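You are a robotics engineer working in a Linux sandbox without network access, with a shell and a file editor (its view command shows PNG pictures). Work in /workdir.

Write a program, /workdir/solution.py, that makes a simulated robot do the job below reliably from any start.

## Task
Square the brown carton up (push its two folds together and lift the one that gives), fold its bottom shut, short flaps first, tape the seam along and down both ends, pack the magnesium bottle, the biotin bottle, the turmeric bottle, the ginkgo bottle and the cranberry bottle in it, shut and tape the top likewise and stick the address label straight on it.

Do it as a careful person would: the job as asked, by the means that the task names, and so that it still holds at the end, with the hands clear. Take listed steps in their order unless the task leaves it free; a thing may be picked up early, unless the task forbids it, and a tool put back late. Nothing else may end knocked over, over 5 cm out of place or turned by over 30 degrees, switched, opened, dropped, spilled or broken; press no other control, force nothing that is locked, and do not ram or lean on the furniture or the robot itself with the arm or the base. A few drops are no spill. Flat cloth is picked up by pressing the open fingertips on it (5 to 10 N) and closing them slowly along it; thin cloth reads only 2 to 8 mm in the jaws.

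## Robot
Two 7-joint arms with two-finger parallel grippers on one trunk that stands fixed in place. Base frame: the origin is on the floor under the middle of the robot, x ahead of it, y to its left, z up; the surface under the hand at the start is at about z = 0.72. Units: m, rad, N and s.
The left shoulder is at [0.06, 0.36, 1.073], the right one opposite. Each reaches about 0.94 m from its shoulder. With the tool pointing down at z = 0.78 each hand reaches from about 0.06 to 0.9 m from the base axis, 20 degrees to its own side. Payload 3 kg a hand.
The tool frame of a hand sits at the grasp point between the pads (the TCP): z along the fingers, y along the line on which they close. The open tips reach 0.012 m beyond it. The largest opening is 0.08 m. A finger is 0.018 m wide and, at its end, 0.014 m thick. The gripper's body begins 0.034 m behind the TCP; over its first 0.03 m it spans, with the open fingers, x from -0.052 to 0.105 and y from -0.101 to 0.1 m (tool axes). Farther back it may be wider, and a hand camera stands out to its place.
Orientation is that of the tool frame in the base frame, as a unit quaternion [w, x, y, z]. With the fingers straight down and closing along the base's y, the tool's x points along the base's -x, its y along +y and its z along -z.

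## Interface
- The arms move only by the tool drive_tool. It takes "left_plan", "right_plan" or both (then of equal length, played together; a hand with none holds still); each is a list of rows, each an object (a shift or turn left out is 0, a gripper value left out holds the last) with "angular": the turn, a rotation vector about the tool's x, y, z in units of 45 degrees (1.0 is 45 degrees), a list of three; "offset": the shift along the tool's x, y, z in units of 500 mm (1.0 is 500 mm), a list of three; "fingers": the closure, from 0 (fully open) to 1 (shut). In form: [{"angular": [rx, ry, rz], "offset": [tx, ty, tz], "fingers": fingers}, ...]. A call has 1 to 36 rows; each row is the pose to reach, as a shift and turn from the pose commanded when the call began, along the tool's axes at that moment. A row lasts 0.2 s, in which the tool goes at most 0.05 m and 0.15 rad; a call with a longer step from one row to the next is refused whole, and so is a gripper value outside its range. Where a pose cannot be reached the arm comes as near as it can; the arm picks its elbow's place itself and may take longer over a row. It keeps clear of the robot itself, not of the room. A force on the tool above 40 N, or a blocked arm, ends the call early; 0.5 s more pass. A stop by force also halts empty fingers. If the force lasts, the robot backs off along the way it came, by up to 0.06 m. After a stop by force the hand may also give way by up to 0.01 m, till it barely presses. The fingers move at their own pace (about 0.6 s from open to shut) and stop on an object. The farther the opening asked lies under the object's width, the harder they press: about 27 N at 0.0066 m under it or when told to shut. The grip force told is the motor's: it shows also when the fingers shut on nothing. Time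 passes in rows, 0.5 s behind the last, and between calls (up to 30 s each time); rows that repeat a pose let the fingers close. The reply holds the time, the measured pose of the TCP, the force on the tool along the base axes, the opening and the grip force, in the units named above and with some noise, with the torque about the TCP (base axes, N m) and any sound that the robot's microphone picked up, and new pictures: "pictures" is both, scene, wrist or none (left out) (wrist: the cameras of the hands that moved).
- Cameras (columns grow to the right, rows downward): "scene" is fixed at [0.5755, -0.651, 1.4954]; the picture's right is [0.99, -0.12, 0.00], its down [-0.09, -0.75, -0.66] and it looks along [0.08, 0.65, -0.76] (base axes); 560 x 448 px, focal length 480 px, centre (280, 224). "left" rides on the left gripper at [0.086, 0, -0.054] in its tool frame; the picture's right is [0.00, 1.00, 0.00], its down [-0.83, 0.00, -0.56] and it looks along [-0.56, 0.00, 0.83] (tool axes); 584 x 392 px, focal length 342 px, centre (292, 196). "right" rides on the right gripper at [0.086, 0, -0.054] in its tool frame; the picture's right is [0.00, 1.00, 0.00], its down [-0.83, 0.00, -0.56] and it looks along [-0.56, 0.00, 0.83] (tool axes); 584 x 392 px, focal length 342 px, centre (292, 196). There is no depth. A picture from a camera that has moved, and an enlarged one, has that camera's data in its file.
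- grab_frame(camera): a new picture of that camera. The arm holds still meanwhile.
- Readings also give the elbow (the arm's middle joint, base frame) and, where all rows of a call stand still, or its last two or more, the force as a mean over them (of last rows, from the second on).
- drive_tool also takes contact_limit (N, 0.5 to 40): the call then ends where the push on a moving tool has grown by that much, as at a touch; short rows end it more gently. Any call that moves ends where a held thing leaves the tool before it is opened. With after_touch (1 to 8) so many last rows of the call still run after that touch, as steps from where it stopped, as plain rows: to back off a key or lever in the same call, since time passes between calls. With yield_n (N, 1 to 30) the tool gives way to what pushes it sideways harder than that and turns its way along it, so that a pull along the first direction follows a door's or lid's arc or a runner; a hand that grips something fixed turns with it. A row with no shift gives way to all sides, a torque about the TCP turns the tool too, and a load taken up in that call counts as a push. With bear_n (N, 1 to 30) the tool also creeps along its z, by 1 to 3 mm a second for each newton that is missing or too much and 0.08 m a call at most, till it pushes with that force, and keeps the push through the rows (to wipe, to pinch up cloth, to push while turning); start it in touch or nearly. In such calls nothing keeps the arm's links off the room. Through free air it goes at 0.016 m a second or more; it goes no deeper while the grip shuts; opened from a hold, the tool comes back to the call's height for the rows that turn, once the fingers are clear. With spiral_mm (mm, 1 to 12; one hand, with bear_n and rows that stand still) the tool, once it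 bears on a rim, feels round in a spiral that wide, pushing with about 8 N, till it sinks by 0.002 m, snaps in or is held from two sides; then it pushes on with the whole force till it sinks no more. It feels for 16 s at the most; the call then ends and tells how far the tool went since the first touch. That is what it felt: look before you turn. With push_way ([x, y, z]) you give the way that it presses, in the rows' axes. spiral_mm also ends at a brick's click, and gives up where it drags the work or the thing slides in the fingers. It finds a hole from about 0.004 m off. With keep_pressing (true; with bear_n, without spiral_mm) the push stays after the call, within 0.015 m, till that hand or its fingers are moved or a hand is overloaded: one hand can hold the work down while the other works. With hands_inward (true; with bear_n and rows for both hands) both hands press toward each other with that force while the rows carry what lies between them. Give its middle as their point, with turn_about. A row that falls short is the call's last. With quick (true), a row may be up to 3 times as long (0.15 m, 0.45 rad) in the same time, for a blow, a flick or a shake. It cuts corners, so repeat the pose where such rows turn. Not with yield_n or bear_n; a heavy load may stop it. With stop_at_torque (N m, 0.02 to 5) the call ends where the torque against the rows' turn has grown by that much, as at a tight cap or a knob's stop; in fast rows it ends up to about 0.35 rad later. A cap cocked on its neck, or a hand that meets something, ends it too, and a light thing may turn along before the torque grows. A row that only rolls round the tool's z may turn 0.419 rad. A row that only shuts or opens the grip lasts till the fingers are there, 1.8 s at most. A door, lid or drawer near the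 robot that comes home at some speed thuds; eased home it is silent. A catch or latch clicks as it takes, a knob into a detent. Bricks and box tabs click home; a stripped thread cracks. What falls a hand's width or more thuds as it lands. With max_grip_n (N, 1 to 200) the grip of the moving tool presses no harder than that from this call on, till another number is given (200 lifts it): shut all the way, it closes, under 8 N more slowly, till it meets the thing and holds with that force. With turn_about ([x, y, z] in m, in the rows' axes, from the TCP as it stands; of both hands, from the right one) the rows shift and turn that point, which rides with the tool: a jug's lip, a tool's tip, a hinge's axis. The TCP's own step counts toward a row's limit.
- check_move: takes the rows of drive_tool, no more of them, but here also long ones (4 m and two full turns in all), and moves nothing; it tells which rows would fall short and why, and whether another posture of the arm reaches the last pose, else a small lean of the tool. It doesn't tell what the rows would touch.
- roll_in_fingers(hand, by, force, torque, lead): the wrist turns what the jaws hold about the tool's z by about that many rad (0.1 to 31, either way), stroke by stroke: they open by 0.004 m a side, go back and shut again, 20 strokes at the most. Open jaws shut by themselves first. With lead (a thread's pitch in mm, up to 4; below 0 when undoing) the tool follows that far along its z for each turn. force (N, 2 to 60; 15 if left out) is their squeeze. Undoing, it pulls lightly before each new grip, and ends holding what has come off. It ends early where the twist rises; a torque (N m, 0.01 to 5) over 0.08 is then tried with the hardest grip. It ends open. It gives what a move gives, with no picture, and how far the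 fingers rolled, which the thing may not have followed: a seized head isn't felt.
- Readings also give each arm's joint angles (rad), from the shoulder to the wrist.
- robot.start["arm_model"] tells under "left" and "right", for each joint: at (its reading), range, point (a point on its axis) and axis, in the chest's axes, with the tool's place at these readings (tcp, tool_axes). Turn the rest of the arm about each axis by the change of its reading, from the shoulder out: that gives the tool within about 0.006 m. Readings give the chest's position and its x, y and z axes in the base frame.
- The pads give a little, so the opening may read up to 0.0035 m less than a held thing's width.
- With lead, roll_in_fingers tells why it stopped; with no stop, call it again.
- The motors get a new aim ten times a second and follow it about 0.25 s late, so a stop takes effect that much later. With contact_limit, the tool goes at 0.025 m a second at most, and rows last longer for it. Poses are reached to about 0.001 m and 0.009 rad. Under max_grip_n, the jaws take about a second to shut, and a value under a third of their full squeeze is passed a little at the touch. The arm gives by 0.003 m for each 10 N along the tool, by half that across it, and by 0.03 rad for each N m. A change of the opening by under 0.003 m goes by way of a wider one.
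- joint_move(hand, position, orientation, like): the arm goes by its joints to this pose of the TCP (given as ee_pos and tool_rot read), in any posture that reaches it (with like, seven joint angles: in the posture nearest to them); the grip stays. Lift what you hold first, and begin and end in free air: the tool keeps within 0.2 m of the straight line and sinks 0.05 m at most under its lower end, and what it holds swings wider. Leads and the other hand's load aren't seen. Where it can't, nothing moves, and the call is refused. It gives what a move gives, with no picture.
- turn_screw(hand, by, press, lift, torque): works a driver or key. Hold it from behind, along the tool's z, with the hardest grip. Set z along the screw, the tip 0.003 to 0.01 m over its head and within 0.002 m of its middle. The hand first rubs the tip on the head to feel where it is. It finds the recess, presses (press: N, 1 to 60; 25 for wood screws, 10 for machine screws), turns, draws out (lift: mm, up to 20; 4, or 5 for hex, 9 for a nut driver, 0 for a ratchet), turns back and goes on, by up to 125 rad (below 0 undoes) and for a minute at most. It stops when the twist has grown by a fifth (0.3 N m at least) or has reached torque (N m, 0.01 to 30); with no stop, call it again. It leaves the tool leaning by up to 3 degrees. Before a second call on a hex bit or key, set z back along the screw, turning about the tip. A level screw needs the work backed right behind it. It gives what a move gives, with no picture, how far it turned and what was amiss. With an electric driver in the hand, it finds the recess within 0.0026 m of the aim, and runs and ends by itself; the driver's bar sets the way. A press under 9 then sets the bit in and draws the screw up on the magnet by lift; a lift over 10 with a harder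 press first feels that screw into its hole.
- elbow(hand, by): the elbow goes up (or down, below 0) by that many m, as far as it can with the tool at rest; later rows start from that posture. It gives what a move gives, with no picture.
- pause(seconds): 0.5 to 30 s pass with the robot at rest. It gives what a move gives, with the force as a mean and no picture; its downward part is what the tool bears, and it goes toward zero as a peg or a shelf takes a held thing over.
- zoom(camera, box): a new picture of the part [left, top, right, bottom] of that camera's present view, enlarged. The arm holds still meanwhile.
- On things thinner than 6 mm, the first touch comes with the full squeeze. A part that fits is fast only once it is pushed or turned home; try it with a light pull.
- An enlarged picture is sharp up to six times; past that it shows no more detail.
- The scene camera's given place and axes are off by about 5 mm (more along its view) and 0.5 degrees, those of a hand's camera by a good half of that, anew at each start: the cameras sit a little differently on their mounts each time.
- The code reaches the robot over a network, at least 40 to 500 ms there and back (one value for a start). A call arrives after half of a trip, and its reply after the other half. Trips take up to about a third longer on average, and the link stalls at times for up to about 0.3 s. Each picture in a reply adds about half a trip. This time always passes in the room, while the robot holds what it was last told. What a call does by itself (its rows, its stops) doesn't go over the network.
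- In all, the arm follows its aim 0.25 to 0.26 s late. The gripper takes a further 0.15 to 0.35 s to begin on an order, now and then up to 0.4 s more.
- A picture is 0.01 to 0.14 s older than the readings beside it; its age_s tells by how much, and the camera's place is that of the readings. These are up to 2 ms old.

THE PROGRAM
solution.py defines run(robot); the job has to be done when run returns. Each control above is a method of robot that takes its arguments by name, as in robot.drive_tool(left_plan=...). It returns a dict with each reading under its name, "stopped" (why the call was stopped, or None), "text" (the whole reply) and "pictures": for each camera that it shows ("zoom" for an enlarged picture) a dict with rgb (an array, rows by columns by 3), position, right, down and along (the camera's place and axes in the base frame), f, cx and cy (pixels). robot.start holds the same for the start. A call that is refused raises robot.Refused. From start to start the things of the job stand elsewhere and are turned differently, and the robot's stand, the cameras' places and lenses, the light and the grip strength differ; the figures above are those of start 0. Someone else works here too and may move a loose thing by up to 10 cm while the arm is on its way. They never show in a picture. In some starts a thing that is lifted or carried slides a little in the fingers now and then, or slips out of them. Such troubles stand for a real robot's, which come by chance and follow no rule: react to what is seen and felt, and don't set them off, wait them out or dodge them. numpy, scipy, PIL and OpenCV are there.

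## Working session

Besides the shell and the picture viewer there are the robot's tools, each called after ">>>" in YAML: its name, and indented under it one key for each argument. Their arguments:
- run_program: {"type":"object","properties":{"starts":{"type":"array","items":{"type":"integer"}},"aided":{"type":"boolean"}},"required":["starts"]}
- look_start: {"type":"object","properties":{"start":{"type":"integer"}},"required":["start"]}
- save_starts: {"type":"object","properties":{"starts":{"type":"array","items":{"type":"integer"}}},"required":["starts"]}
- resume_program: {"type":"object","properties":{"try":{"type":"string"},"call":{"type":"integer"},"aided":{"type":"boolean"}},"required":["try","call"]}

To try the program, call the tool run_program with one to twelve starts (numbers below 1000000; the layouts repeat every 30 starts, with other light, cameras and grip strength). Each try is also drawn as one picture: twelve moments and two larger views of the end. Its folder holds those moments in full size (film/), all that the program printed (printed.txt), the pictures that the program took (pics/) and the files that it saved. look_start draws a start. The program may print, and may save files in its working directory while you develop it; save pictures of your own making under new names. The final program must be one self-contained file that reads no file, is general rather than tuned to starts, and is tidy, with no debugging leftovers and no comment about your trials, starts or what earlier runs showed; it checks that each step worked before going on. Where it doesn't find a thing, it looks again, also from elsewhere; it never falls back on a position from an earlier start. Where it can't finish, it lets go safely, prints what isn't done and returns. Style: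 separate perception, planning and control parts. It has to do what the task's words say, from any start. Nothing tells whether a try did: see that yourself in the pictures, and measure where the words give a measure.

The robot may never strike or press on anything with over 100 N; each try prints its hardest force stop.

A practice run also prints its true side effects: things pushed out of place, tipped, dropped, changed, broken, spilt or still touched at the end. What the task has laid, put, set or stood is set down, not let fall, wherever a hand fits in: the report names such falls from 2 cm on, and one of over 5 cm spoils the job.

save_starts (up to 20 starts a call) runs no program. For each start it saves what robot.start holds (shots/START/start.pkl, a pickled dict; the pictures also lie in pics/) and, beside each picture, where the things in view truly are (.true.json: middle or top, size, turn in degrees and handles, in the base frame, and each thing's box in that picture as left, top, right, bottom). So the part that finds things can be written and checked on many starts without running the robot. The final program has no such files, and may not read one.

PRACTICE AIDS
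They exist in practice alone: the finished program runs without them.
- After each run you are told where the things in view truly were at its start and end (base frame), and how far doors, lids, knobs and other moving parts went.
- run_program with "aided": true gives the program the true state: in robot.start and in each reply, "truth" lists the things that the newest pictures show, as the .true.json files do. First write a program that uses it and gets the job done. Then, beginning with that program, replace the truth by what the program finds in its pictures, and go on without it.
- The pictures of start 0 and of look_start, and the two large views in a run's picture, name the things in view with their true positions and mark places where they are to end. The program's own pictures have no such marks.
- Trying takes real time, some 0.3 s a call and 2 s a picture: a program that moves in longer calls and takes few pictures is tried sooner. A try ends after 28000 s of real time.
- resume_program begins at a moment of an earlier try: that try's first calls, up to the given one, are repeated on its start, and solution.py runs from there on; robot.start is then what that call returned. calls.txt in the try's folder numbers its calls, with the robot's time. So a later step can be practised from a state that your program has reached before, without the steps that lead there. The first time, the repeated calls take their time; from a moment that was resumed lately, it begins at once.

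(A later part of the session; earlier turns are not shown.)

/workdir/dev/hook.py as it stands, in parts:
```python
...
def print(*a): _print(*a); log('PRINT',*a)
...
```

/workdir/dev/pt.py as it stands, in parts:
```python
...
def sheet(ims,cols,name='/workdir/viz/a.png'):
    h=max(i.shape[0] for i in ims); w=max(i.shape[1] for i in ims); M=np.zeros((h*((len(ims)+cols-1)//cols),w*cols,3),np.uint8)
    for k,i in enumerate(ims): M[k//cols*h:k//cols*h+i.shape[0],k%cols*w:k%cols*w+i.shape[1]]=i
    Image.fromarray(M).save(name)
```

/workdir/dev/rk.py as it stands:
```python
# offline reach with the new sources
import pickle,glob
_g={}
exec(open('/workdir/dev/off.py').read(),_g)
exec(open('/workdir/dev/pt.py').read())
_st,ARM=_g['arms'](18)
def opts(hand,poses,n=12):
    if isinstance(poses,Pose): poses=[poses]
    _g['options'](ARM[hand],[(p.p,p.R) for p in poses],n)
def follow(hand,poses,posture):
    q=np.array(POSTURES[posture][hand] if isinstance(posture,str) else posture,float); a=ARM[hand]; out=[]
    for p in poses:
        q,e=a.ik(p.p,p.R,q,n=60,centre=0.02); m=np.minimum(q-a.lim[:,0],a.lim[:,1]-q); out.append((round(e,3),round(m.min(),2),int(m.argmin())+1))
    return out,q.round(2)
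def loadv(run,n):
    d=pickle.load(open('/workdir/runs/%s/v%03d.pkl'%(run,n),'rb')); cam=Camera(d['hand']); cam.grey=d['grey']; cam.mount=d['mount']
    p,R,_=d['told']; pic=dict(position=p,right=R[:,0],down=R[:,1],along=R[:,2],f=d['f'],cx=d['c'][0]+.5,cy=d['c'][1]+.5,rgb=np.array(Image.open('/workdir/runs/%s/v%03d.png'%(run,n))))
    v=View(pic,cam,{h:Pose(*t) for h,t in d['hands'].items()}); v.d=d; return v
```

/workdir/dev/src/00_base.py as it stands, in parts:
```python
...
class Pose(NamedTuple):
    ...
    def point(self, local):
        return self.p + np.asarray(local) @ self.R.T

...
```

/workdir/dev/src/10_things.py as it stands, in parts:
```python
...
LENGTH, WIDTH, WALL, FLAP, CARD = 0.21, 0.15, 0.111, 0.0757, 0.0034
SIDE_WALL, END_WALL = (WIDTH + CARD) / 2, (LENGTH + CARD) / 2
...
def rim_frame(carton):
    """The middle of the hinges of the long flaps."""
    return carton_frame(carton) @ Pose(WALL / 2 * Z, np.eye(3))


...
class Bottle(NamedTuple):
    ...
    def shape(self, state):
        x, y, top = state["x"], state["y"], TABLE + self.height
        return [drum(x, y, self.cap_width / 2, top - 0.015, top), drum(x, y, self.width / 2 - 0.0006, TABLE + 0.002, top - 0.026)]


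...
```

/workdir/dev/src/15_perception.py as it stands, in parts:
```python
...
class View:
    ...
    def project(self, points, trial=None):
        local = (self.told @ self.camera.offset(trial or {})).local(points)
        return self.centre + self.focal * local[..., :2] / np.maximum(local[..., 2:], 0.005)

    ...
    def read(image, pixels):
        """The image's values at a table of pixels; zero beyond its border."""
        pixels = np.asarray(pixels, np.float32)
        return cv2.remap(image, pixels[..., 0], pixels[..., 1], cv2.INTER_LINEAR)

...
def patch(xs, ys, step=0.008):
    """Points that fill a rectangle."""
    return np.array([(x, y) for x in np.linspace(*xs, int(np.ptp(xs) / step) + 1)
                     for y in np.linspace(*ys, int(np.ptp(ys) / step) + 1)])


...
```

View /workdir/viz/a.png

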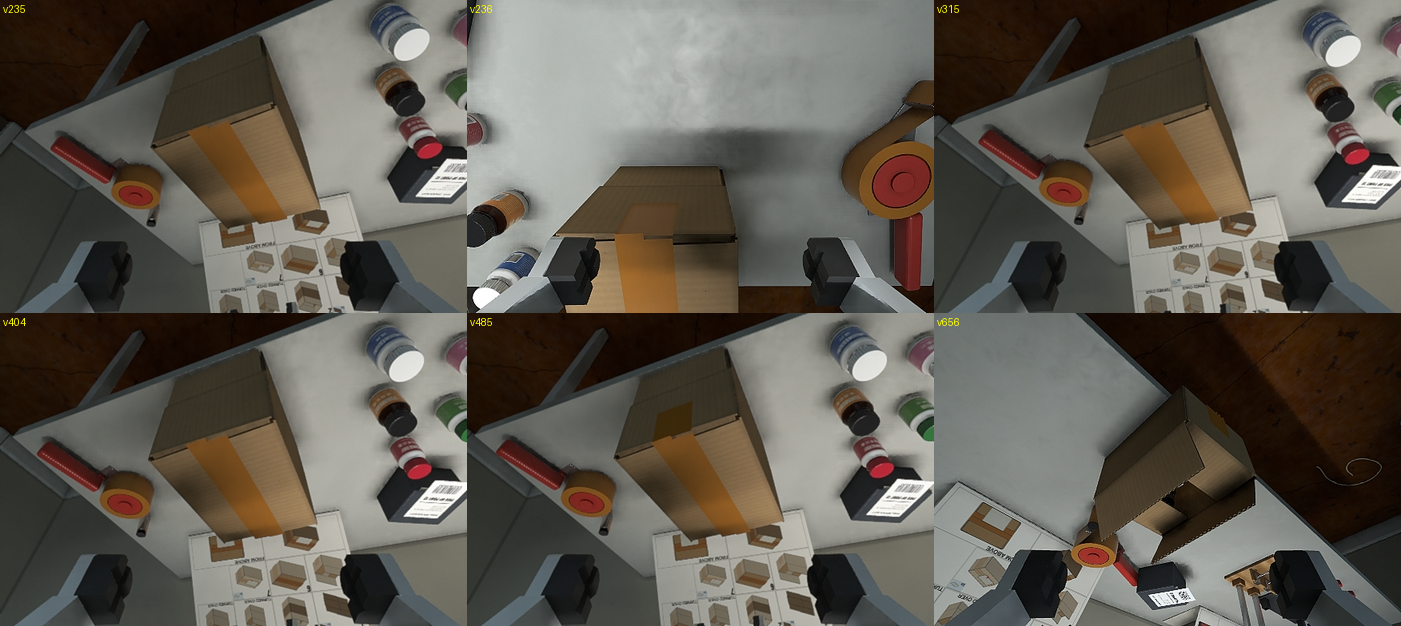

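```bash
cd /workdir; ls runs/066_start1/film | tr '\n' ' '; python3 - <<'E'
exec(open('/workdir/dev/rk.py').read())
import glob
f=sorted(glob.glob('/workdir/runs/066_start1/film/*.png'))
a=np.array(Image.open(f[-1]).convert('RGB')); print(f[-1],a.shape)
sheet([cv2.resize(a,(584,int(584*a.shape[0]/a.shape[1]))),loadv('066_start1',655).rgb.astype(np.uint8),loadv('066_start0',17).rgb.astype(np.uint8),cv2.resize(loadv('066_start1',639).rgb.astype(np.uint8),None,fx=1,fy=1)],2)
for run,ns in (('066_start1',(235,236,316,405,485,486)),('066_start2',(233,234,317,318))):
  for n in ns:
    v=loadv(run,n); rim=rim_frame(v.d['carton']); e=1 if v.d['hand']=='right' else -1
    pts=rim.point(np.insert(patch((-0.01, 0.01), (-0.034, -0.01), 0.005), 0, e * (END_WALL + CARD / 2), axis=1))
    c=v.read(v.log,v.project(np.array([pts,pts+0.045*Y,pts-0.045*Y]))); print(run,n,e,np.median(c[0]-c[1],0),np.median(c[0]-c[2],0))
E
```

```text
00_0s.png 01_40s.png 02_73s.png 03_131s.png 04_191s.png 05_267s.png 06_375s.png 07_521s.png 08_676s.png 09_835s.png 10_978s.png 11_1112s.png /workdir/runs/066_start1/film/11_1112s.png (400, 640, 3)
066_start1 235 -1 [0.013 0.02  0.018] [0.024 0.023 0.02 ]
066_start1 236 1 [ 0.069 -0.041 -0.094] [0.258 0.157 0.111]
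066_start1 316 1 [ 0.064 -0.054 -0.131] [0.241 0.13  0.075]
066_start1 405 1 [ 0.054 -0.065 -0.154] [0.251 0.134 0.067]
066_start1 485 -1 [ 0.055 -0.201 -1.018] [ 0.049 -0.205 -1.009]
066_start1 486 1 [ 0.058 -0.064 -0.135] [0.25  0.132 0.07 ]
066_start2 233 -1 [0.068 0.059 0.049] [-0.002 -0.012 -0.024]
066_start2 234 1 [ 0.072 -0.077 -0.261] [ 0.119 -0.032 -0.185]
066_start2 317 -1 [0.078 0.063 0.06 ] [ 0.002 -0.009 -0.027]
066_start2 318 1 [ 0.069 -0.083 -0.272] [ 0.124 -0.027 -0.189]
```

View /workdir/viz/a.png

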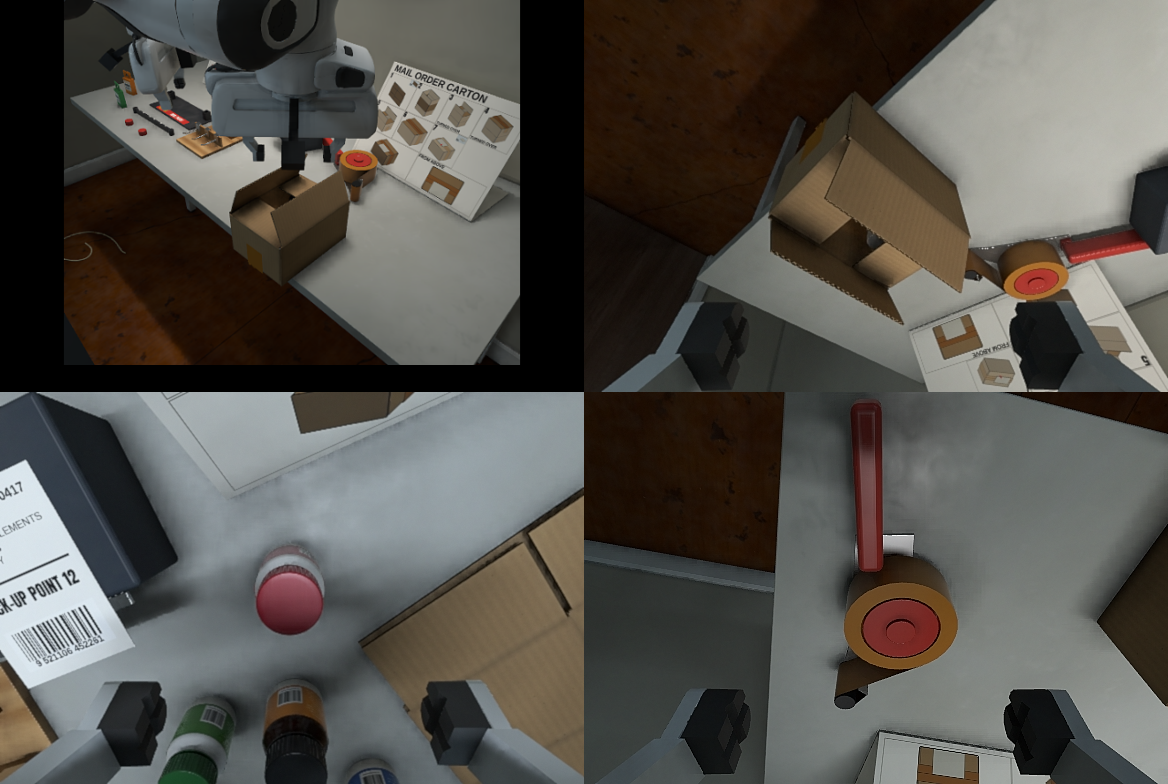

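```bash
cd /workdir; ls; wc -l dev/src/*.py; cat mk.sh; cat dev/ed.py; cat dev/hook.py; cat lg.sh
```

```text
__pycache__
dev
lg.sh
mk.sh
mont.py
pics
runs
shots
show.sh
solution.py
start0
tools_montage.py
viz
  105 dev/src/00_base.py
  107 dev/src/10_things.py
  358 dev/src/15_perception.py
  344 dev/src/20_planning.py
  122 dev/src/30_control.py
  665 dev/src/40_job.py
 1701 total
#!/bin/bash
# mk.sh final | mk.sh "{cfg}"
cd /workdir
if [ "$1" = final ]; then cat dev/src/*.py > solution.py
else (cat dev/src/*.py; echo "_CFG=${1:-dict()}"; cat dev/hook.py; [ -n "$2" ] && cat $2) > solution.py; fi
python3 -m pyflakes solution.py 2>/dev/null | head; python3 -m py_compile solution.py; wc -l solution.py
import re
def sub(f,a,b,n=1):
    f='/workdir/dev/src/'+f; s=open(f).read(); assert s.count(a)>=1,(f,a[:60]); 
    if n==1: assert s.count(a)==1,('multi',a[:60])
    open(f,'w').write(s.replace(a,b))
def redef(f,name,text):
    """replace a top-level function or a method"""
    f='/workdir/dev/src/'+f; s=open(f).read()
    m=list(re.finditer(r'^( *)def %s\(.*?(?=^\1(def |class |@|# -|[A-Z_]+(, [A-Z_]+)* = )|^(def |class )|\Z)'%name,s,re.S|re.M)); assert len(m)==1,(name,len(m)); m=m[0]
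    old=m.group(0); tail=old[len(old.rstrip('\n')):]
    open(f,'w').write(s[:m.start()]+(text.strip('\n')+tail if text else '')+s[m.end():])
B,T,P,L,C,J='00_base.py','10_things.py','15_perception.py','20_planning.py','30_control.py','40_job.py'

# ---- dev hook
import pickle as _pk, os as _os, time as _time, traceback as _tb, json as _json
from PIL import Image as _Im
_L=open('log.txt','w')
_print=print
def log(*a): _print(*a,file=_L,flush=True)
def print(*a): _print(*a); log('PRINT',*a)
np.set_printoptions(precision=3,suppress=True,linewidth=200)
class _Rob:
    def __init__(s,r): s._r=r; s.n=0; s.start=r.start; s.Refused=r.Refused; s.truth={}; s.t=0; s.C=open('trace.txt','w')
    def __getattr__(s,k):
        f=getattr(s._r,k)
        def g(**kw):
            fr=[x for x in _tb.extract_stack() if x.name in Job.__dict__]
            where='%s:%d'%(fr[-1].name,fr[-1].lineno) if fr else ''
            try: r=f(**kw)
            except s.Refused as e: log('REFUSED',where,str(e)[:200]); raise
            s.n+=1; s.t=r.get('time_s',s.t)
            if r.get('truth'): s.truth={t['name']:t for t in r['truth']}
            if 'left_ee_pos' in r:
                ex=[l for l in r['text'].split('\n') if not l.startswith(('left_','right_','time_s','chest','stops so far','left joints','right joints','pictures'))]
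                print_=lambda *a:_print(*a,file=s.C,flush=True)
                print_(s.n,'%.0f'%s.t,k[:5],where,*['%s %s F%s g%.4f q%s'%(h[0].upper(),np.round(r[h+'_ee_pos'],4),np.round(r[h+'_wrist_force'],1),r[h+'_finger_gap'],np.round(r[h+'_joint angles'],1)) for h in HANDS if h+'_plan' in kw or kw.get('hand')==h],'|',' '.join(ex)[:260])
                ex=[l for l in ex if 'as much as was asked' not in l and l not in('heard: rip','heard: rip, rip')]
                if ex and k=='drive_tool': log('  TEXT',s.n,where,' '.join(ex)[:260])
            return r
        return g
def _fmt(c): return ' '.join('%s=%s'%(k,v if isinstance(v,str) else '%.3f'%v if k in 'xyz' else '%.0f'%v) for k,v in c.items()) if c else str(c)
_view=Job.view
def _v(s,hand):
    v=_view(s,hand); r=s.arms.robot; _Im.fromarray(v.rgb.astype(np.uint8)).save('v%03d.png'%r.n)
    _pk.dump(dict(told=tuple(v.told),f=v.focal,c=v.centre,hand=hand,grey=v.camera.grey,mount=v.camera.mount,hands={h:tuple(s.arms.pose(h).opened(s.arms.gap(h))) for h in HANDS},truth=r.truth,carton=s.carton,expected=s.expected),open('v%03d.pkl'%r.n,'wb'))
    return v
Job.view=_v
_tc=track_carton
def track_carton(views,guesses):
    c,sup=_tc(views,guesses); T=_R.truth
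    tr=' '.join(sorted('%s=%.0f'%(''.join(w[0] for w in n.split()[2:]),t['now']) for n,t in T.items() if 'now' in t and abs(t['now'])>2.5 and 'carton' in n))
    k=T.get('brown carton'); e=''
    if k and c:
        F=carton_frame(c); d=min((F.point(vec(s*WIDTH/2*cos(c['corner']),s*(WIDTH/2*sin(c['corner'])+CARD/2),0))-k['centre'] for s in (1,-1)),key=np.linalg.norm); e='err %s %.0f'%((d*1000).round(0),wrap(c['yaw']-k['yaw'],90))
    log('  see',_R.n,_fmt(c).replace('stance=',''),'sup %.2f'%sup,e,tr); return c,sup
def _wrap(name,tn):
    f=globals()[name]
    def g(views,*a):
        r=f(views,*a); t=_R.truth.get(tn(*a)); log('  '+name,_R.n,tn(*a),_fmt(r),'err %s'%((vec(r['x'],r['y'])-t['centre'][:2])*1000).round(0) if r and t else t and t['centre'] or ''); return r
    globals()[name]=g
_wrap('find_gun',lambda:'red tape gun'); _wrap('find_bottle',lambda b:b.name+' bottle'); _wrap('find_label',lambda *a:'address label')
_ns=Job.next_step
def _plain(o):
    if isinstance(o,Pose): return ('POSE',)+tuple(o)
    if isinstance(o,Camera): return ('CAM',o.__dict__)
    if isinstance(o,Bottle): return ('BOT',o.name)
    if isinstance(o,dict): return {k:_plain(v) for k,v in o.items()}
    return o
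def _rich(o):
    if isinstance(o,tuple) and o and isinstance(o[0],str):
        if o[0]=='POSE': return Pose(*o[1:])
        if o[0]=='CAM': c=Camera(o[1]['hand']); c.__dict__.update(o[1]); return c
        if o[0]=='BOT': return next(b for b in BOTTLES if b.name==o[1])
    if isinstance(o,dict): return {k:_rich(v) for k,v in o.items()}
    return o
def _n(s):
    st=_ns(s); r=s.arms.robot; nm=st and st.__name__
    log('STEP',nm,'call',r.n,'t=%.0f'%r.t,'wall %.0f'%(_time.time()-_T0))
    _pk.dump({k:_plain(v) for k,v in s.__dict__.items() if k!='arms'},open('state%d.pkl'%r.n,'wb'))
    if nm in _CFG.get('stop',[]) or max(s.tries.values(),default=0)>_CFG.get('maxtries',99) or s.tries.get('trouble',0)>_CFG.get('maxtrouble',99): raise SystemError
    return st
Job.next_step=_n
_ra=Job.roll_along
def _r(s,lid,path,trim,weight):
    out=[]
    for p in path:
        trim=_ra(s,lid,[p],trim,weight); out.append('%.0f'%((s.arms.force('right')-weight)@lid.R@p.normal))
    log('  roll',' '.join(out),'%.1f'%(trim*1000)); return trim
Job.roll_along=_r
_run=run
def run(robot):
    global _R,_T0
    _R=_Rob(robot); _T0=_time.time()
    if _CFG.get('state'):
        def sv(s):
            s.__dict__.update(_rich(_pk.load(open(_CFG['state'],'rb')))); s.tries={}; _R.n=_CFG.get('n',int(_CFG['state'].split('state')[-1][:-4])); exec(_CFG.get('pre',''),{**globals(),'s':s})
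        Job.survey=sv
    try: _run(_R)
    except SystemError: log('STOPPED by dev')
    except Exception: log(_tb.format_exc()[-1500:]); raise
    log('END t=%.0f calls %d wall %.0f'%(_R.t,_R.n,_time.time()-_T0))
#!/bin/bash
# compact log: lg.sh rundir
grep -v -e "^  find_bottle 8" -e "^  find_label 8" -e "^  find_gun 8" /workdir/runs/$1/log.txt | sed -e 's/ bbf=.*//; s/ bw=.*//; s/ btf=.*//; s/ wall [0-9]*//; s/upside down/UD/; s/right=/r/; s/far=/f/; s/left=/l/; s/near=/n/; s/corner=/c/; s/ bottle//' | cut -c1-${2:-170}
```

```bash
cd /workdir; cat dev/src/00_base.py dev/src/10_things.py
```

```text
"""Set up a flat carton, tape its bottom, pack five bottles, tape its top and label it.

The parts: geometry, the things of the job, perception (pictures to places), planning (places to
paths of the hands), control (paths to calls of the robot) and the job, which runs and checks each step.
Lengths are in metres and angles in degrees; places are in the base frame unless said otherwise.
"""
from typing import NamedTuple, Optional

import cv2
import numpy as np
from scipy.spatial.transform import Rotation

# ======================================================================================== geometry

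X, Y, Z = np.eye(3)
HANDS = ("left", "right")
SIDE = {"left": 1, "right": -1}


def vec(*values):
    return np.array(values, float)


def unit(v):
    return np.asarray(v, float) / np.linalg.norm(v)


def cos(degrees):
    return np.cos(np.radians(degrees))


def sin(degrees):
    return np.sin(np.radians(degrees))


def wrap(degrees, period=360):
    """The same angle, brought as near to zero as its period allows."""
    return (degrees + period / 2) % period - period / 2


def turn(axis, degrees):
    return Rotation.from_rotvec(unit(axis) * np.radians(degrees)).as_matrix()


def rotation_between(start, end):
    """The rotation vector (rad, in the axes of start) that leads from one orientation to another."""
    return Rotation.from_matrix(start.T @ end).as_rotvec()


def axes(z, x):
    """The orientation with this z axis and its x axis as near to x as can be."""
    z = unit(z)
    x = unit(x - z * (x @ z))
    return np.column_stack([x, np.cross(z, x), z])


class Pose(NamedTuple):
    """A frame; for a hand also the opening of its fingers (None leaves them as they are)."""
    p: np.ndarray
    R: np.ndarray
    gap: Optional[float] = None

    def moved(self, shift):
        return self._replace(p=self.p + shift)

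    def opened(self, gap):
        return self._replace(gap=gap)

    def at_height(self, z):
        return self._replace(p=vec(self.p[0], self.p[1], z))

    def point(self, local):
        return self.p + np.asarray(local) @ self.R.T

    def local(self, point):
        return (np.asarray(point) - self.p) @ self.R

    def inverse(self):
        return Pose(-self.p @ self.R, self.R.T)

    def __matmul__(self, other):
        return Pose(self.point(other.p), self.R @ other.R, other.gap)


def level(x, y, z, yaw):
    return Pose(vec(x, y, z), turn(Z, yaw))


def box(corner, a, b, c):
    """The eight corners of the box spanned by three edges."""
    return np.array([corner + i * a + j * b + k * c for i in (0, 1) for j in (0, 1) for k in (0, 1)])


def block(xs, ys, zs):
    return np.array([(x, y, z) for x in xs for y in ys for z in zs], float)


def drum(x, y, radius, low, high, sides=24):
    """The corners of an upright prism that stands for a cylinder."""
    angles = np.arange(sides) * 360 / sides
    return np.array([(x + radius * cos(a), y + radius * sin(a), z) for z in (low, high) for a in angles])


DOWN = axes(-Z, -X)

# =========================================================================== the things of the job
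# A shape is a list of convex solids, each given by its corners; a state is a dict of named numbers.

TABLE = 0.72
LENGTH, WIDTH, WALL, FLAP, CARD = 0.21, 0.15, 0.111, 0.0757, 0.0034
SIDE_WALL, END_WALL = (WIDTH + CARD) / 2, (LENGTH + CARD) / 2
SHORT_DROP, SLOT = 0.004, 0.0035
FLAPS = ("right", "far", "left", "near")
LYING, UPSIDE_DOWN, ON_END, UPRIGHT = "lying", "upside down", "on end", "upright"


def new_carton(stance, x, y, yaw, corner=90.0, **flaps):
    """The state of the carton. Its flaps are those of the end being worked on: 0 is open, 90 shut."""
    return {"stance": stance, "x": x, "y": y, "yaw": yaw, "corner": corner, **dict.fromkeys(FLAPS, 0.0), **flaps}


def place_of(thing, z=TABLE):
    return level(thing["x"], thing["y"], z, thing.get("yaw", 0.0))


def carton_frame(carton):
    """The middle of the walls: x along the long ones, z toward the flaps being worked on."""
    corner = carton["corner"]
    if carton["stance"] == LYING:
        local = Pose(vec(0, -WIDTH / 2 * cos(corner), CARD + WIDTH / 2 * sin(corner)), axes(-X, -Y))
    elif carton["stance"] == ON_END:
        local = Pose((LENGTH / 2 + CARD) * Z, axes(-X, Z) @ turn(Z, 90 - corner))
    else:
        local = Pose((WALL / 2 + (FLAP if carton["stance"] == UPSIDE_DOWN else CARD / 2)) * Z, np.eye(3))
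    return place_of(carton) @ local


def rim_frame(carton):
    """The middle of the hinges of the long flaps."""
    return carton_frame(carton) @ Pose(WALL / 2 * Z, np.eye(3))


def lid_frame(carton):
    """The middle of the outer face of the shut flaps."""
    return rim_frame(carton).moved(CARD / 2 * Z)


def carton_shape(carton):
    across = WIDTH * vec(cos(carton["corner"]), sin(carton["corner"]), 0)
    start = -(LENGTH * X + across) / 2
    other_end = 0.0 if carton["stance"] in (LYING, UPSIDE_DOWN) else 90.0
    panels = []
    for name, edge in zip(FLAPS, (LENGTH * X, across, -LENGTH * X, -across)):
        along = unit(edge)
        out = vec(along[1], -along[0], 0)
        panels.append(box(start - WALL / 2 * Z, edge, CARD * out, WALL * Z))
        for up, angle in ((Z, carton[name]), (-Z, other_end)):
            hinge = start + SLOT * along + CARD / 2 * out + (WALL / 2 - SHORT_DROP * (name in ("far", "near"))) * up
            face = CARD * (out * cos(angle) + up * sin(angle))
            panels.append(box(hinge - face / 2, edge - 2 * SLOT * along, face, FLAP * (up * cos(angle) - out * sin(angle))))
        start = start + edge
    return list(carton_frame(carton).point(panels))


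class Bottle(NamedTuple):
    name: str
    width: float
    height: float
    cap_width: float
    cap_colour: str
    band_colour: str

    def shape(self, state):
        x, y, top = state["x"], state["y"], TABLE + self.height
        return [drum(x, y, self.cap_width / 2, top - 0.015, top), drum(x, y, self.width / 2 - 0.0006, TABLE + 0.002, top - 0.026)]


BOTTLES = (Bottle("magnesium", 0.048, 0.088, 0.040, "pale", "blue"),
           Bottle("biotin", 0.042, 0.076, 0.034, "pale", "pink"),
           Bottle("turmeric", 0.048, 0.086, 0.040, "black", "card"),
           Bottle("ginkgo", 0.045, 0.082, 0.0375, "green", "green"),
           Bottle("cranberry", 0.045, 0.084, 0.0375, "red", "red"))

# The tape gun lies on its side, x from the handle toward the roller.
GUN_HANDLE = block((-0.153, -0.024), (-0.027, -0.007), (0.014, 0.044))
GUN_ROLL, GUN_ROLL_RADIUS, GUN_HUB_RADIUS, GUN_HUB_TOP = vec(0.035, 0.010), 0.055, 0.037, 0.056


def gun_shape(gun):
    """The red parts of the tape gun."""
    hub = drum(*GUN_ROLL, GUN_HUB_RADIUS, GUN_HUB_TOP - 0.002, GUN_HUB_TOP)
    return [place_of(gun).point(part) for part in (GUN_HANDLE, hub)]


# The label's x runs along it, away from the end that stands out over the feeder's peel bar.
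LABEL_LENGTH, LABEL_WIDTH, LABEL_ON_FEEDER = 0.114, 0.076, TABLE + 0.075


def label_shape(label):
    sheet = block((-LABEL_LENGTH / 2, LABEL_LENGTH / 2), (-LABEL_WIDTH / 2, LABEL_WIDTH / 2), (0,))
    return [place_of(label, label["z"]).point(sheet)]


def hand_shape(pose):
    """The fingers and the body of a gripper."""
    parts = [block((-0.032, 0.032), (-0.102, 0.102), (-0.11, -0.036))]
    for side in (1, -1):
        pad = side * (pose.gap / 2 + vec(-0.002, 0.018))
        root = side * (pose.gap / 2 + vec(0.0, 0.05))
        parts.append(np.vstack([block((-0.011, 0.011), pad, (0.014,)), block((-0.016, 0.016), root, (-0.036,))]))
    return [pose.point(part) for part in parts]
```

```bash
cd /workdir; cat dev/src/15_perception.py
```

```text
# ====================================================================================== perception

CELL = 0.004
MAP_X, MAP_Y = np.arange(0.40, 1.08, CELL), np.arange(-0.70, 0.44, CELL)


def ramp(value, zero, one):
    return np.clip((value - zero) / (one - zero), 0, 1)


# How well a pixel fits a colour, from log(red/green), log(green/blue) and log brightness against the table.
COLOURS = {
    "card": lambda a, b, v: ramp(a + b, .15, .33) * ramp(a + b, 1.35, 1.05) * ramp(b - .5 * a, -.02, .06) * ramp(a, 0, .06),
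    "red": lambda a, b, v: ramp(a - 1.3 * np.abs(b), .1, .35),
    "green": lambda a, b, v: ramp(-a, .05, .18) * ramp(b, 0, .12),
    "blue": lambda a, b, v: ramp(-a - b, .12, .3) * ramp(-b, .06, .15),
    "pink": lambda a, b, v: ramp(a, .06, .18) * ramp(-b, .01, .08) * ramp(a, .8, .55),
    "grey": lambda a, b, v: ramp(np.hypot(a, b), .18, .1),
    "pale": lambda a, b, v: ramp(np.hypot(a, b), .18, .1) * ramp(v, -1.2, .3),
    "white": lambda a, b, v: ramp(np.hypot(a, b), .3, .18) * ramp(v, -.1, .3),
    "black": lambda a, b, v: ramp(np.hypot(a, b), .22, .12) * ramp(v, -.5, -.9),
}


class Camera:
    """What has been learnt about a hand camera: the table's grey in it, and how it sits on its mount."""
    MOUNT = {"tx": .003, "ty": .003, "tz": .003, "rx": .3, "ry": .3, "rz": .3}

    def __init__(self, hand):
        self.hand = hand
        self.grey = None
        self.mount = {hand + name: 0.0 for name in self.MOUNT}

    def offset(self, trial):
        values = [trial.get(name, value) for name, value in self.mount.items()]
        return Pose(vec(*values[:3]), Rotation.from_rotvec(values[3:], degrees=True).as_matrix())


class View:
    """A picture with its camera's place; what the grippers hide is left out."""

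    def __init__(self, picture, camera, hands):
        self.camera = camera
        self.told = Pose(np.array(picture["position"]), np.column_stack([picture[k] for k in ("right", "down", "along")]))
        self.focal, self.centre = picture["f"], vec(picture["cx"], picture["cy"]) - 0.5
        self.rgb = picture["rgb"].astype(np.float32)
        self.size = self.rgb.shape[:2]
        self.log = np.log(cv2.GaussianBlur(self.rgb, (0, 0), 0.8) + 4)
        self.maps = {}
        parts = [part for hand, pose in hands.items() for part in hand_shape(pose)[hand == camera.hand:]]
        self.clear = 1.0 - self.silhouette(parts)
        if camera.grey is None:
            camera.grey = self._table_grey()

    def _table_grey(self):
        pixels = self.log[self.clear > 0][::7]
        pixels = pixels[pixels[:, 1] > np.percentile(pixels[:, 1], 35)]
        tint = np.zeros(2)
        for reach in (0.25, 0.12, 0.06):
            chroma = -np.diff(pixels, axis=1)
            near = np.linalg.norm(chroma - tint, axis=1) < reach
            tint = np.median(chroma[near], axis=0)
        return np.median(pixels[near, 1]) + vec(tint[0], 0, -tint[1])

    def colour(self, name):
        if name not in self.maps:
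            r, g, b = np.moveaxis(self.log - self.camera.grey, 2, 0)
            self.maps[name] = COLOURS[name](r - g, g - b, (r + g + b) / 3).astype(np.float32)
        return self.maps[name]

    def project(self, points, trial=None):
        local = (self.told @ self.camera.offset(trial or {})).local(points)
        return self.centre + self.focal * local[..., :2] / np.maximum(local[..., 2:], 0.005)

    def silhouette(self, shape, shrink=1):
        mask = np.zeros((self.size[0] // shrink, self.size[1] // shrink), np.uint8)
        pixels = ((self.project(np.vstack(shape)) + 0.5) / shrink - 0.5) * 16
        for corners in np.split(pixels.astype(np.int32), np.cumsum([len(solid) for solid in shape])[:-1]):
            cv2.fillConvexPoly(mask, cv2.convexHull(corners), 1, cv2.LINE_8, 4)
        return mask.astype(np.float32)

    @staticmethod
    def read(image, pixels):
        """The image's values at a table of pixels; zero beyond its border."""
        pixels = np.asarray(pixels, np.float32)
        return cv2.remap(image, pixels[..., 0], pixels[..., 1], cv2.INTER_LINEAR)

    def outline(self, shape, spacing=4):
        """Points on the shape's silhouette, as weights of its corners, and the outward normals there."""
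        corners = self.project(np.vstack(shape))
        weights, normals, first = [], [], 0
        for solid in shape:
            hull = first + cv2.convexHull(corners[first:first + len(solid)].astype(np.float32), returnPoints=False)[:, 0]
            first += len(solid)
            for i, j in zip(hull, np.roll(hull, -1)):
                edge = corners[j] - corners[i]
                count = min(int(np.linalg.norm(edge) / spacing + 0.7), 200)
                for t in (np.arange(count) + 0.5) / max(count, 1):
                    weights.append(np.zeros(len(corners)))
                    weights[-1][[i, j]] = 1 - t, t
                    normals.append(unit((edge[1], -edge[0])))
        weights, normals = np.reshape(weights, (-1, len(corners))), np.reshape(normals, (-1, 2))
        if not len(weights):
            return weights, normals
        probes = (weights @ corners)[:, None] + normals[:, None] * vec(-5, 1.5, 5)[:, None]
        keep = (self.read(self.clear, probes).min(1) > 0.99) & (self.read(self.silhouette(shape), probes)[:, 1:].max(1) < 0.6)
        return weights[keep], normals[keep]

    def edges(self, pixels, normals, colour, reach):
        """How far along each normal the thing's edge lies, and whether one was found."""
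        def profile(image, offsets):
            return self.read(image, pixels[:, None] + normals[:, None] * offsets[..., None])

        offsets = np.arange(-reach - 3, reach + 4.0)
        values = profile(self.colour(colour), offsets)[..., None] if colour else 2.5 * profile(self.log, offsets)
        inside = (values[:, :-6] + values[:, 1:-5] + values[:, 2:-4]) / 3
        outside = (values[:, 4:-2] + values[:, 5:-1] + values[:, 6:]) / 3
        contrast = (inside - outside)[..., 0] if colour else np.linalg.norm(inside - outside, axis=2)
        best = np.argmax(contrast * (1 - 0.5 * (offsets[3:-3] / reach) ** 2), axis=1)
        rough = offsets[3:-3][best]
        rgb = profile(self.rgb, rough[:, None] + np.arange(-2.75, 3, 0.5))
        inner, outer = rgb[:, :2].mean(1, keepdims=True), rgb[:, -2:].mean(1, keepdims=True)
        share = ((rgb - outer) * (inner - outer)).sum(2) / (((inner - outer) ** 2).sum(2) + 1e-6)
        return rough - 3 + 0.5 * np.clip(share, 0, 1).sum(1), contrast[np.arange(len(best)), best] > 0.35


def fit(shape_of, guess, spread, views, colour, reaches=(10, 6, 4, 3, 3)):
    """Adjust the numbers named in spread, which tells how unsure each is, till the outline lies on the edges seen.

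    Gives the state and the share of its outline that the pictures bear out.
    """
    names, sigma = list(spread), vec(*spread.values())
    state, support = dict(guess), 0.0
    for reach in reaches:
        shape = shape_of(state)
        trials = [state] + [{**state, name: state[name] + 0.01 * spread[name]} for name in names]
        corners = [np.vstack(shape_of(trial)) for trial in trials]
        normal, pull = np.eye(len(names)), vec(*(guess[name] - state[name] for name in names)) / sigma
        seen = agreed = 0
        for view in views:
            weights, normals = view.outline(shape)
            if not len(weights):
                continue
            pixels = np.array([view.project(weights @ points, trial) for points, trial in zip(corners, trials)])
            misfit, found = view.edges(pixels[0], normals, colour, reach)
            slope = ((pixels[1:] - pixels[0]) * normals).sum(2) / 0.01
            trust = 0.25 * found / (1 + (misfit / (0.35 * reach)) ** 2) ** 2
            normal += (slope * trust) @ slope.T
            pull += (slope * trust) @ misfit
            seen += len(weights)
            agreed += np.sum(found & (np.abs(misfit) < 2))
        for name, change in zip(names, np.linalg.solve(normal, pull) * sigma):
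            state[name] += change
        support = agreed / max(seen, 20)
    return state, support


def climb(shape_of, guess, steps, views, colour):
    """Adjust the numbers named in steps, coarsely, till the silhouette covers most of the colour and little else."""
    gains = [cv2.resize((view.colour(colour) - 0.5) * view.clear, None, fx=0.25, fy=0.25, interpolation=cv2.INTER_AREA)
             for view in views]

    def score(state):
        shape = shape_of(state)
        return (sum(np.sum(view.silhouette(shape, 4) * gain) for view, gain in zip(views, gains))
                - 3 * sum(abs(state[name] - guess[name]) / step for name, step in steps.items()))

    state, best = guess, score(guess)
    for scale in (1, 0.5, 0.25):
        for _ in range(12):
            trials = [{**state, name: state[name] + k * scale * step} for name, step in steps.items() for k in (-2, -1, 1, 2)]
            scores = [score(trial) for trial in trials]
            if max(scores) <= best:
                break
            state, best = trials[int(np.argmax(scores))], max(scores)
    return state


def ground_map(views, colour, z, nearer=0.0):
    """How well the pictures show this colour at each place of the level plane at height z; 0.25 where unseen.

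    With nearer, each place is looked at so much closer to the camera, on the face of what may stand there.
    """
    places = np.dstack([*np.meshgrid(MAP_X, MAP_Y, indexing="ij"), np.full((len(MAP_X), len(MAP_Y)), z)])
    total, count = 0.0025, 0.01
    for view in views:
        toward = (view.told.p - places) * (X + Y)
        pixels = view.project(places + nearer * toward / (np.linalg.norm(toward, axis=2, keepdims=True) + 1e-6))
        total = total + view.read(view.colour(colour) * view.clear, pixels)
        count = count + view.read(view.clear, pixels)
    return total / count


def patch(xs, ys, step=0.008):
    """Points that fill a rectangle."""
    return np.array([(x, y) for x in np.linspace(*xs, int(np.ptp(xs) / step) + 1)
                     for y in np.linspace(*ys, int(np.ptp(ys) / step) + 1)])


def ring(radius, centre=(0, 0), count=12):
    return drum(*centre, radius, 0, 0, count)[:count, :2]


def scan(layers, yaws=(0,)):
    """For each place and turn, how well a pattern fits; a layer is a ground map, points of the pattern and a weight."""
    margin = int(0.32 / CELL)
    scores = np.zeros((len(yaws), len(MAP_X), len(MAP_Y)), np.float32)
    for ground, points, weight in layers:
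        padded = np.pad(ground.astype(np.float32), margin) * weight / len(points)
        for score, yaw in zip(scores, yaws):
            for i, j in np.rint(points @ turn(Z, yaw)[:2, :2].T / CELL).astype(int) + margin:
                score += padded[i:i + len(MAP_X), j:j + len(MAP_Y)]
    return scores


def best_place(scores, yaws=(0,)):
    k, i, j = np.unravel_index(np.argmax(scores), scores.shape)
    return {"x": MAP_X[i], "y": MAP_Y[j], "yaw": float(yaws[k])}, scores[k, i, j]


PLACE = {"x": 0.02, "y": 0.02, "yaw": 5.0}


def find_flat_carton(views):
    card, yaws = ground_map(views, "card", TABLE + 0.008), np.arange(-60, 61, 4)
    around = np.vstack([patch((x, x), (-0.25, 0.1), 0.02) for x in (-0.145, 0.145)]
                       + [patch((-0.12, 0.12), (y, y), 0.02) for y in (-0.27, 0.12)])
    place, _ = best_place(scan([(card, patch((-0.12, 0.12), (-0.245, 0.095), 0.024), 1), (card, around, -0.7)], yaws), yaws)
    carton, support = fit(carton_shape, new_carton(LYING, **place, corner=2.0), PLACE, views, "card")
    return carton if support > 0.5 else None


def calibrate(cameras, carton, views):
    """Learn how the cameras sit on their mounts from the flat carton, seen with the hands turned different ways."""
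    state, spread = {**carton, "lift": 0.0}, {**PLACE, "lift": 0.003}
    for hand, camera in cameras.items():
        state.update(camera.mount)
        spread.update({hand + name: sigma for name, sigma in Camera.MOUNT.items()})
    state, _ = fit(lambda trial: [panel + trial["lift"] * Z for panel in carton_shape(trial)],
                   state, spread, views, "card", (8, 6, 4, 3, 3, 3))
    for camera in cameras.values():
        camera.mount = {name: state[name] for name in camera.mount}
    return {name: state[name] for name in carton}


def find_gun(views):
    hub, handle = (ground_map(views, "red", TABLE + z) for z in (GUN_HUB_TOP, 0.04))
    yaws = np.arange(-180, 180, 5)
    layers = [(hub, np.vstack([ring(0.012, GUN_ROLL, 4), ring(0.03, GUN_ROLL)]), 0.5), (hub, ring(0.046, GUN_ROLL), -0.3),
              (handle, patch((-0.15, -0.035), (-0.018, -0.018)), 0.5)]
    place, score = best_place(scan(layers, yaws), yaws)
    gun, support = fit(gun_shape, place, PLACE, views, "red")
    return gun if score > 0.55 and support > 0.5 else None


def find_label(views, z, yaws, carton=None):
    """The label at this height: anywhere, or on the carton."""
    white, grey = ground_map(views, "white", z), ground_map(views, "grey", z)
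    half_x, half_y = LABEL_LENGTH / 2, LABEL_WIDTH / 2

    def border(grow):
        xs, ys = (-half_x - grow, half_x + grow), (-half_y - grow, half_y + grow)
        return np.vstack([patch(xs, (y, y)) for y in ys] + [patch((x, x), ys) for x in xs])

    layers = [(white, border(-0.004), 0.7), (grey, border(-0.02), 0.3), (white, border(0.005), -0.8)]
    allowed = np.hypot(MAP_X[:, None] - carton["x"], MAP_Y - carton["y"]) < 0.11 if carton else 1
    place, score = best_place(scan(layers, yaws) * allowed, yaws)
    label, support = fit(label_shape, {**place, "z": z}, PLACE, views, "white", (6, 4, 3, 3))
    return label if score > 0.5 and support > 0.5 else None


def snap(shape_of, state, views):
    """The place nearby at which the shape's outline meets the clearest edges, and how clear they are."""
    shape, shifts = shape_of(state), patch((-0.014, 0.014), (-0.014, 0.014), 0.002) @ np.eye(2, 3)
    contrasts = [np.zeros((len(shifts), 5))]
    for view in views:
        weights, normals = view.outline(shape)
        if len(weights):
            pixels = view.project(weights @ np.vstack(shape) + shifts[:, None])
            step = view.read(view.log, pixels + 1.5 * normals) - view.read(view.log, pixels - 1.5 * normals)
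            contrasts.append(np.tanh(np.linalg.norm(step, axis=2) / 0.25))
    clarity = np.hstack(contrasts).mean(1)
    dx, dy, _ = shifts[np.argmax(clarity)]
    return {**state, "x": state["x"] + dx, "y": state["y"] + dy}, clarity.max()


def find_bottle(views, bottle):
    """Colours tell where the bottle may stand; its outline tells at which of these places it does."""
    radius = bottle.cap_width / 2
    top = ground_map(views, bottle.cap_colour, TABLE + bottle.height)
    cap = scan([(top, np.vstack([ring(0.3 * radius, count=4), ring(0.7 * radius)]), 1)])[0]
    alone = ramp(scan([(top, ring(1.5 * radius), 1)])[0], 2.0, 0.0)
    band = scan([(ground_map(views, bottle.band_colour, TABLE + z, bottle.width / 2), ring(0.007, count=4), 1 / 3)
                 for z in (0.017, 0.027, 0.037)])[0]
    hopes, found = cap * alone * band, []
    for _ in range(5):
        place, _ = best_place(hopes[None])
        hopes[np.ix_(np.abs(MAP_X - place["x"]) < 0.025, np.abs(MAP_Y - place["y"]) < 0.025)] = 0
        place, clarity = snap(bottle.shape, place, views)
        cell = np.argmin(np.abs(MAP_X - place["x"])), np.argmin(np.abs(MAP_Y - place["y"]))
        found.append((clarity * ramp(cap[cell], 0.25, 0.55) * ramp(band[cell], 0.03, 0.3), place))
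    score, place = max(found, key=lambda entry: entry[0])
    state, support = fit(bottle.shape, place, {"x": 0.005, "y": 0.005}, views, None, (4, 3))
    return state if score > 0.35 and support > 0.5 else None


def find_table_edge(views):
    """The x of the table's front edge, from pictures taken above the table."""
    pale = ground_map(views, "pale", TABLE)[:, np.abs(MAP_Y) < 0.4]
    rise = pale[3:] + pale[2:-1] - pale[1:-2] - pale[:-3]
    return MAP_X[1 + np.argmax(np.clip(rise, -0.3, 0.3).mean(1))] + CELL / 2


def bare_table(views):
    """For each place of the map, how much of the table around it is seen to be bare."""
    return scan([(ground_map(views, "grey", TABLE), np.vstack([ring(0.02), ring(0.05)]), 1)])[0]


def track_carton(views, guesses):
    """The carton's state, sought from each of the guesses in turn, and how well the pictures bear it out."""
    best, best_support = None, 0.0
    for guess in guesses:
        steps, spread = {"x": 0.016, "y": 0.016, "yaw": 6.0}, {**PLACE, "corner": 4.0}
        if guess["stance"] == LYING:
            steps["corner"] = 8.0
        elif guess["stance"] != ON_END:
            steps.update(dict.fromkeys(FLAPS, 16.0))
            spread.update(dict.fromkeys(FLAPS, 6.0))
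        state, support = fit(carton_shape, climb(carton_shape, guess, steps, views, "card"), spread, views, "card")
        if support > best_support:
            best, best_support = state, support
        if support > 0.8:
            break
    return best, best_support


def taped_share(views, points, facing, aside):
    """The share of these points of a face that look unlike the card to both sides, in the best view."""
    shares = [0.0]
    for view in views:
        pixels = view.project(np.array([points, points + aside, points - aside]))
        seen = view.read(view.clear, pixels).min(0) > 0.99
        if unit(view.told.p - points.mean(0)) @ facing > 0.2 and seen.mean() > 0.5:
            colours = view.read(view.log, pixels)[:, seen]
            shares.append(np.mean(np.linalg.norm(colours[0] - colours[1:], axis=2).min(0) > 0.12))
    return max(shares)


def bare_parts_of_seam(views, carton):
    """Which of the seam and its two ends show no tape."""
    rim = rim_frame(carton)
    parts = {"along the seam": (np.insert(patch((-0.1, 0.1), (-0.01, 0.01), 0.01), 2, CARD / 2, axis=1), Z)}
    for name, end in (("down the far end", 1), ("down the near end", -1)):
        wall = np.insert(patch((-0.01, 0.01), (-0.034, -0.01), 0.005), 0, end * (END_WALL + CARD / 2), axis=1)
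        parts[name] = (wall, end * X)
    return [name for name, (points, facing) in parts.items()
            if taped_share(views, rim.point(points), rim.R @ facing, 0.05 * rim.R[:, 1]) < 0.8]
```

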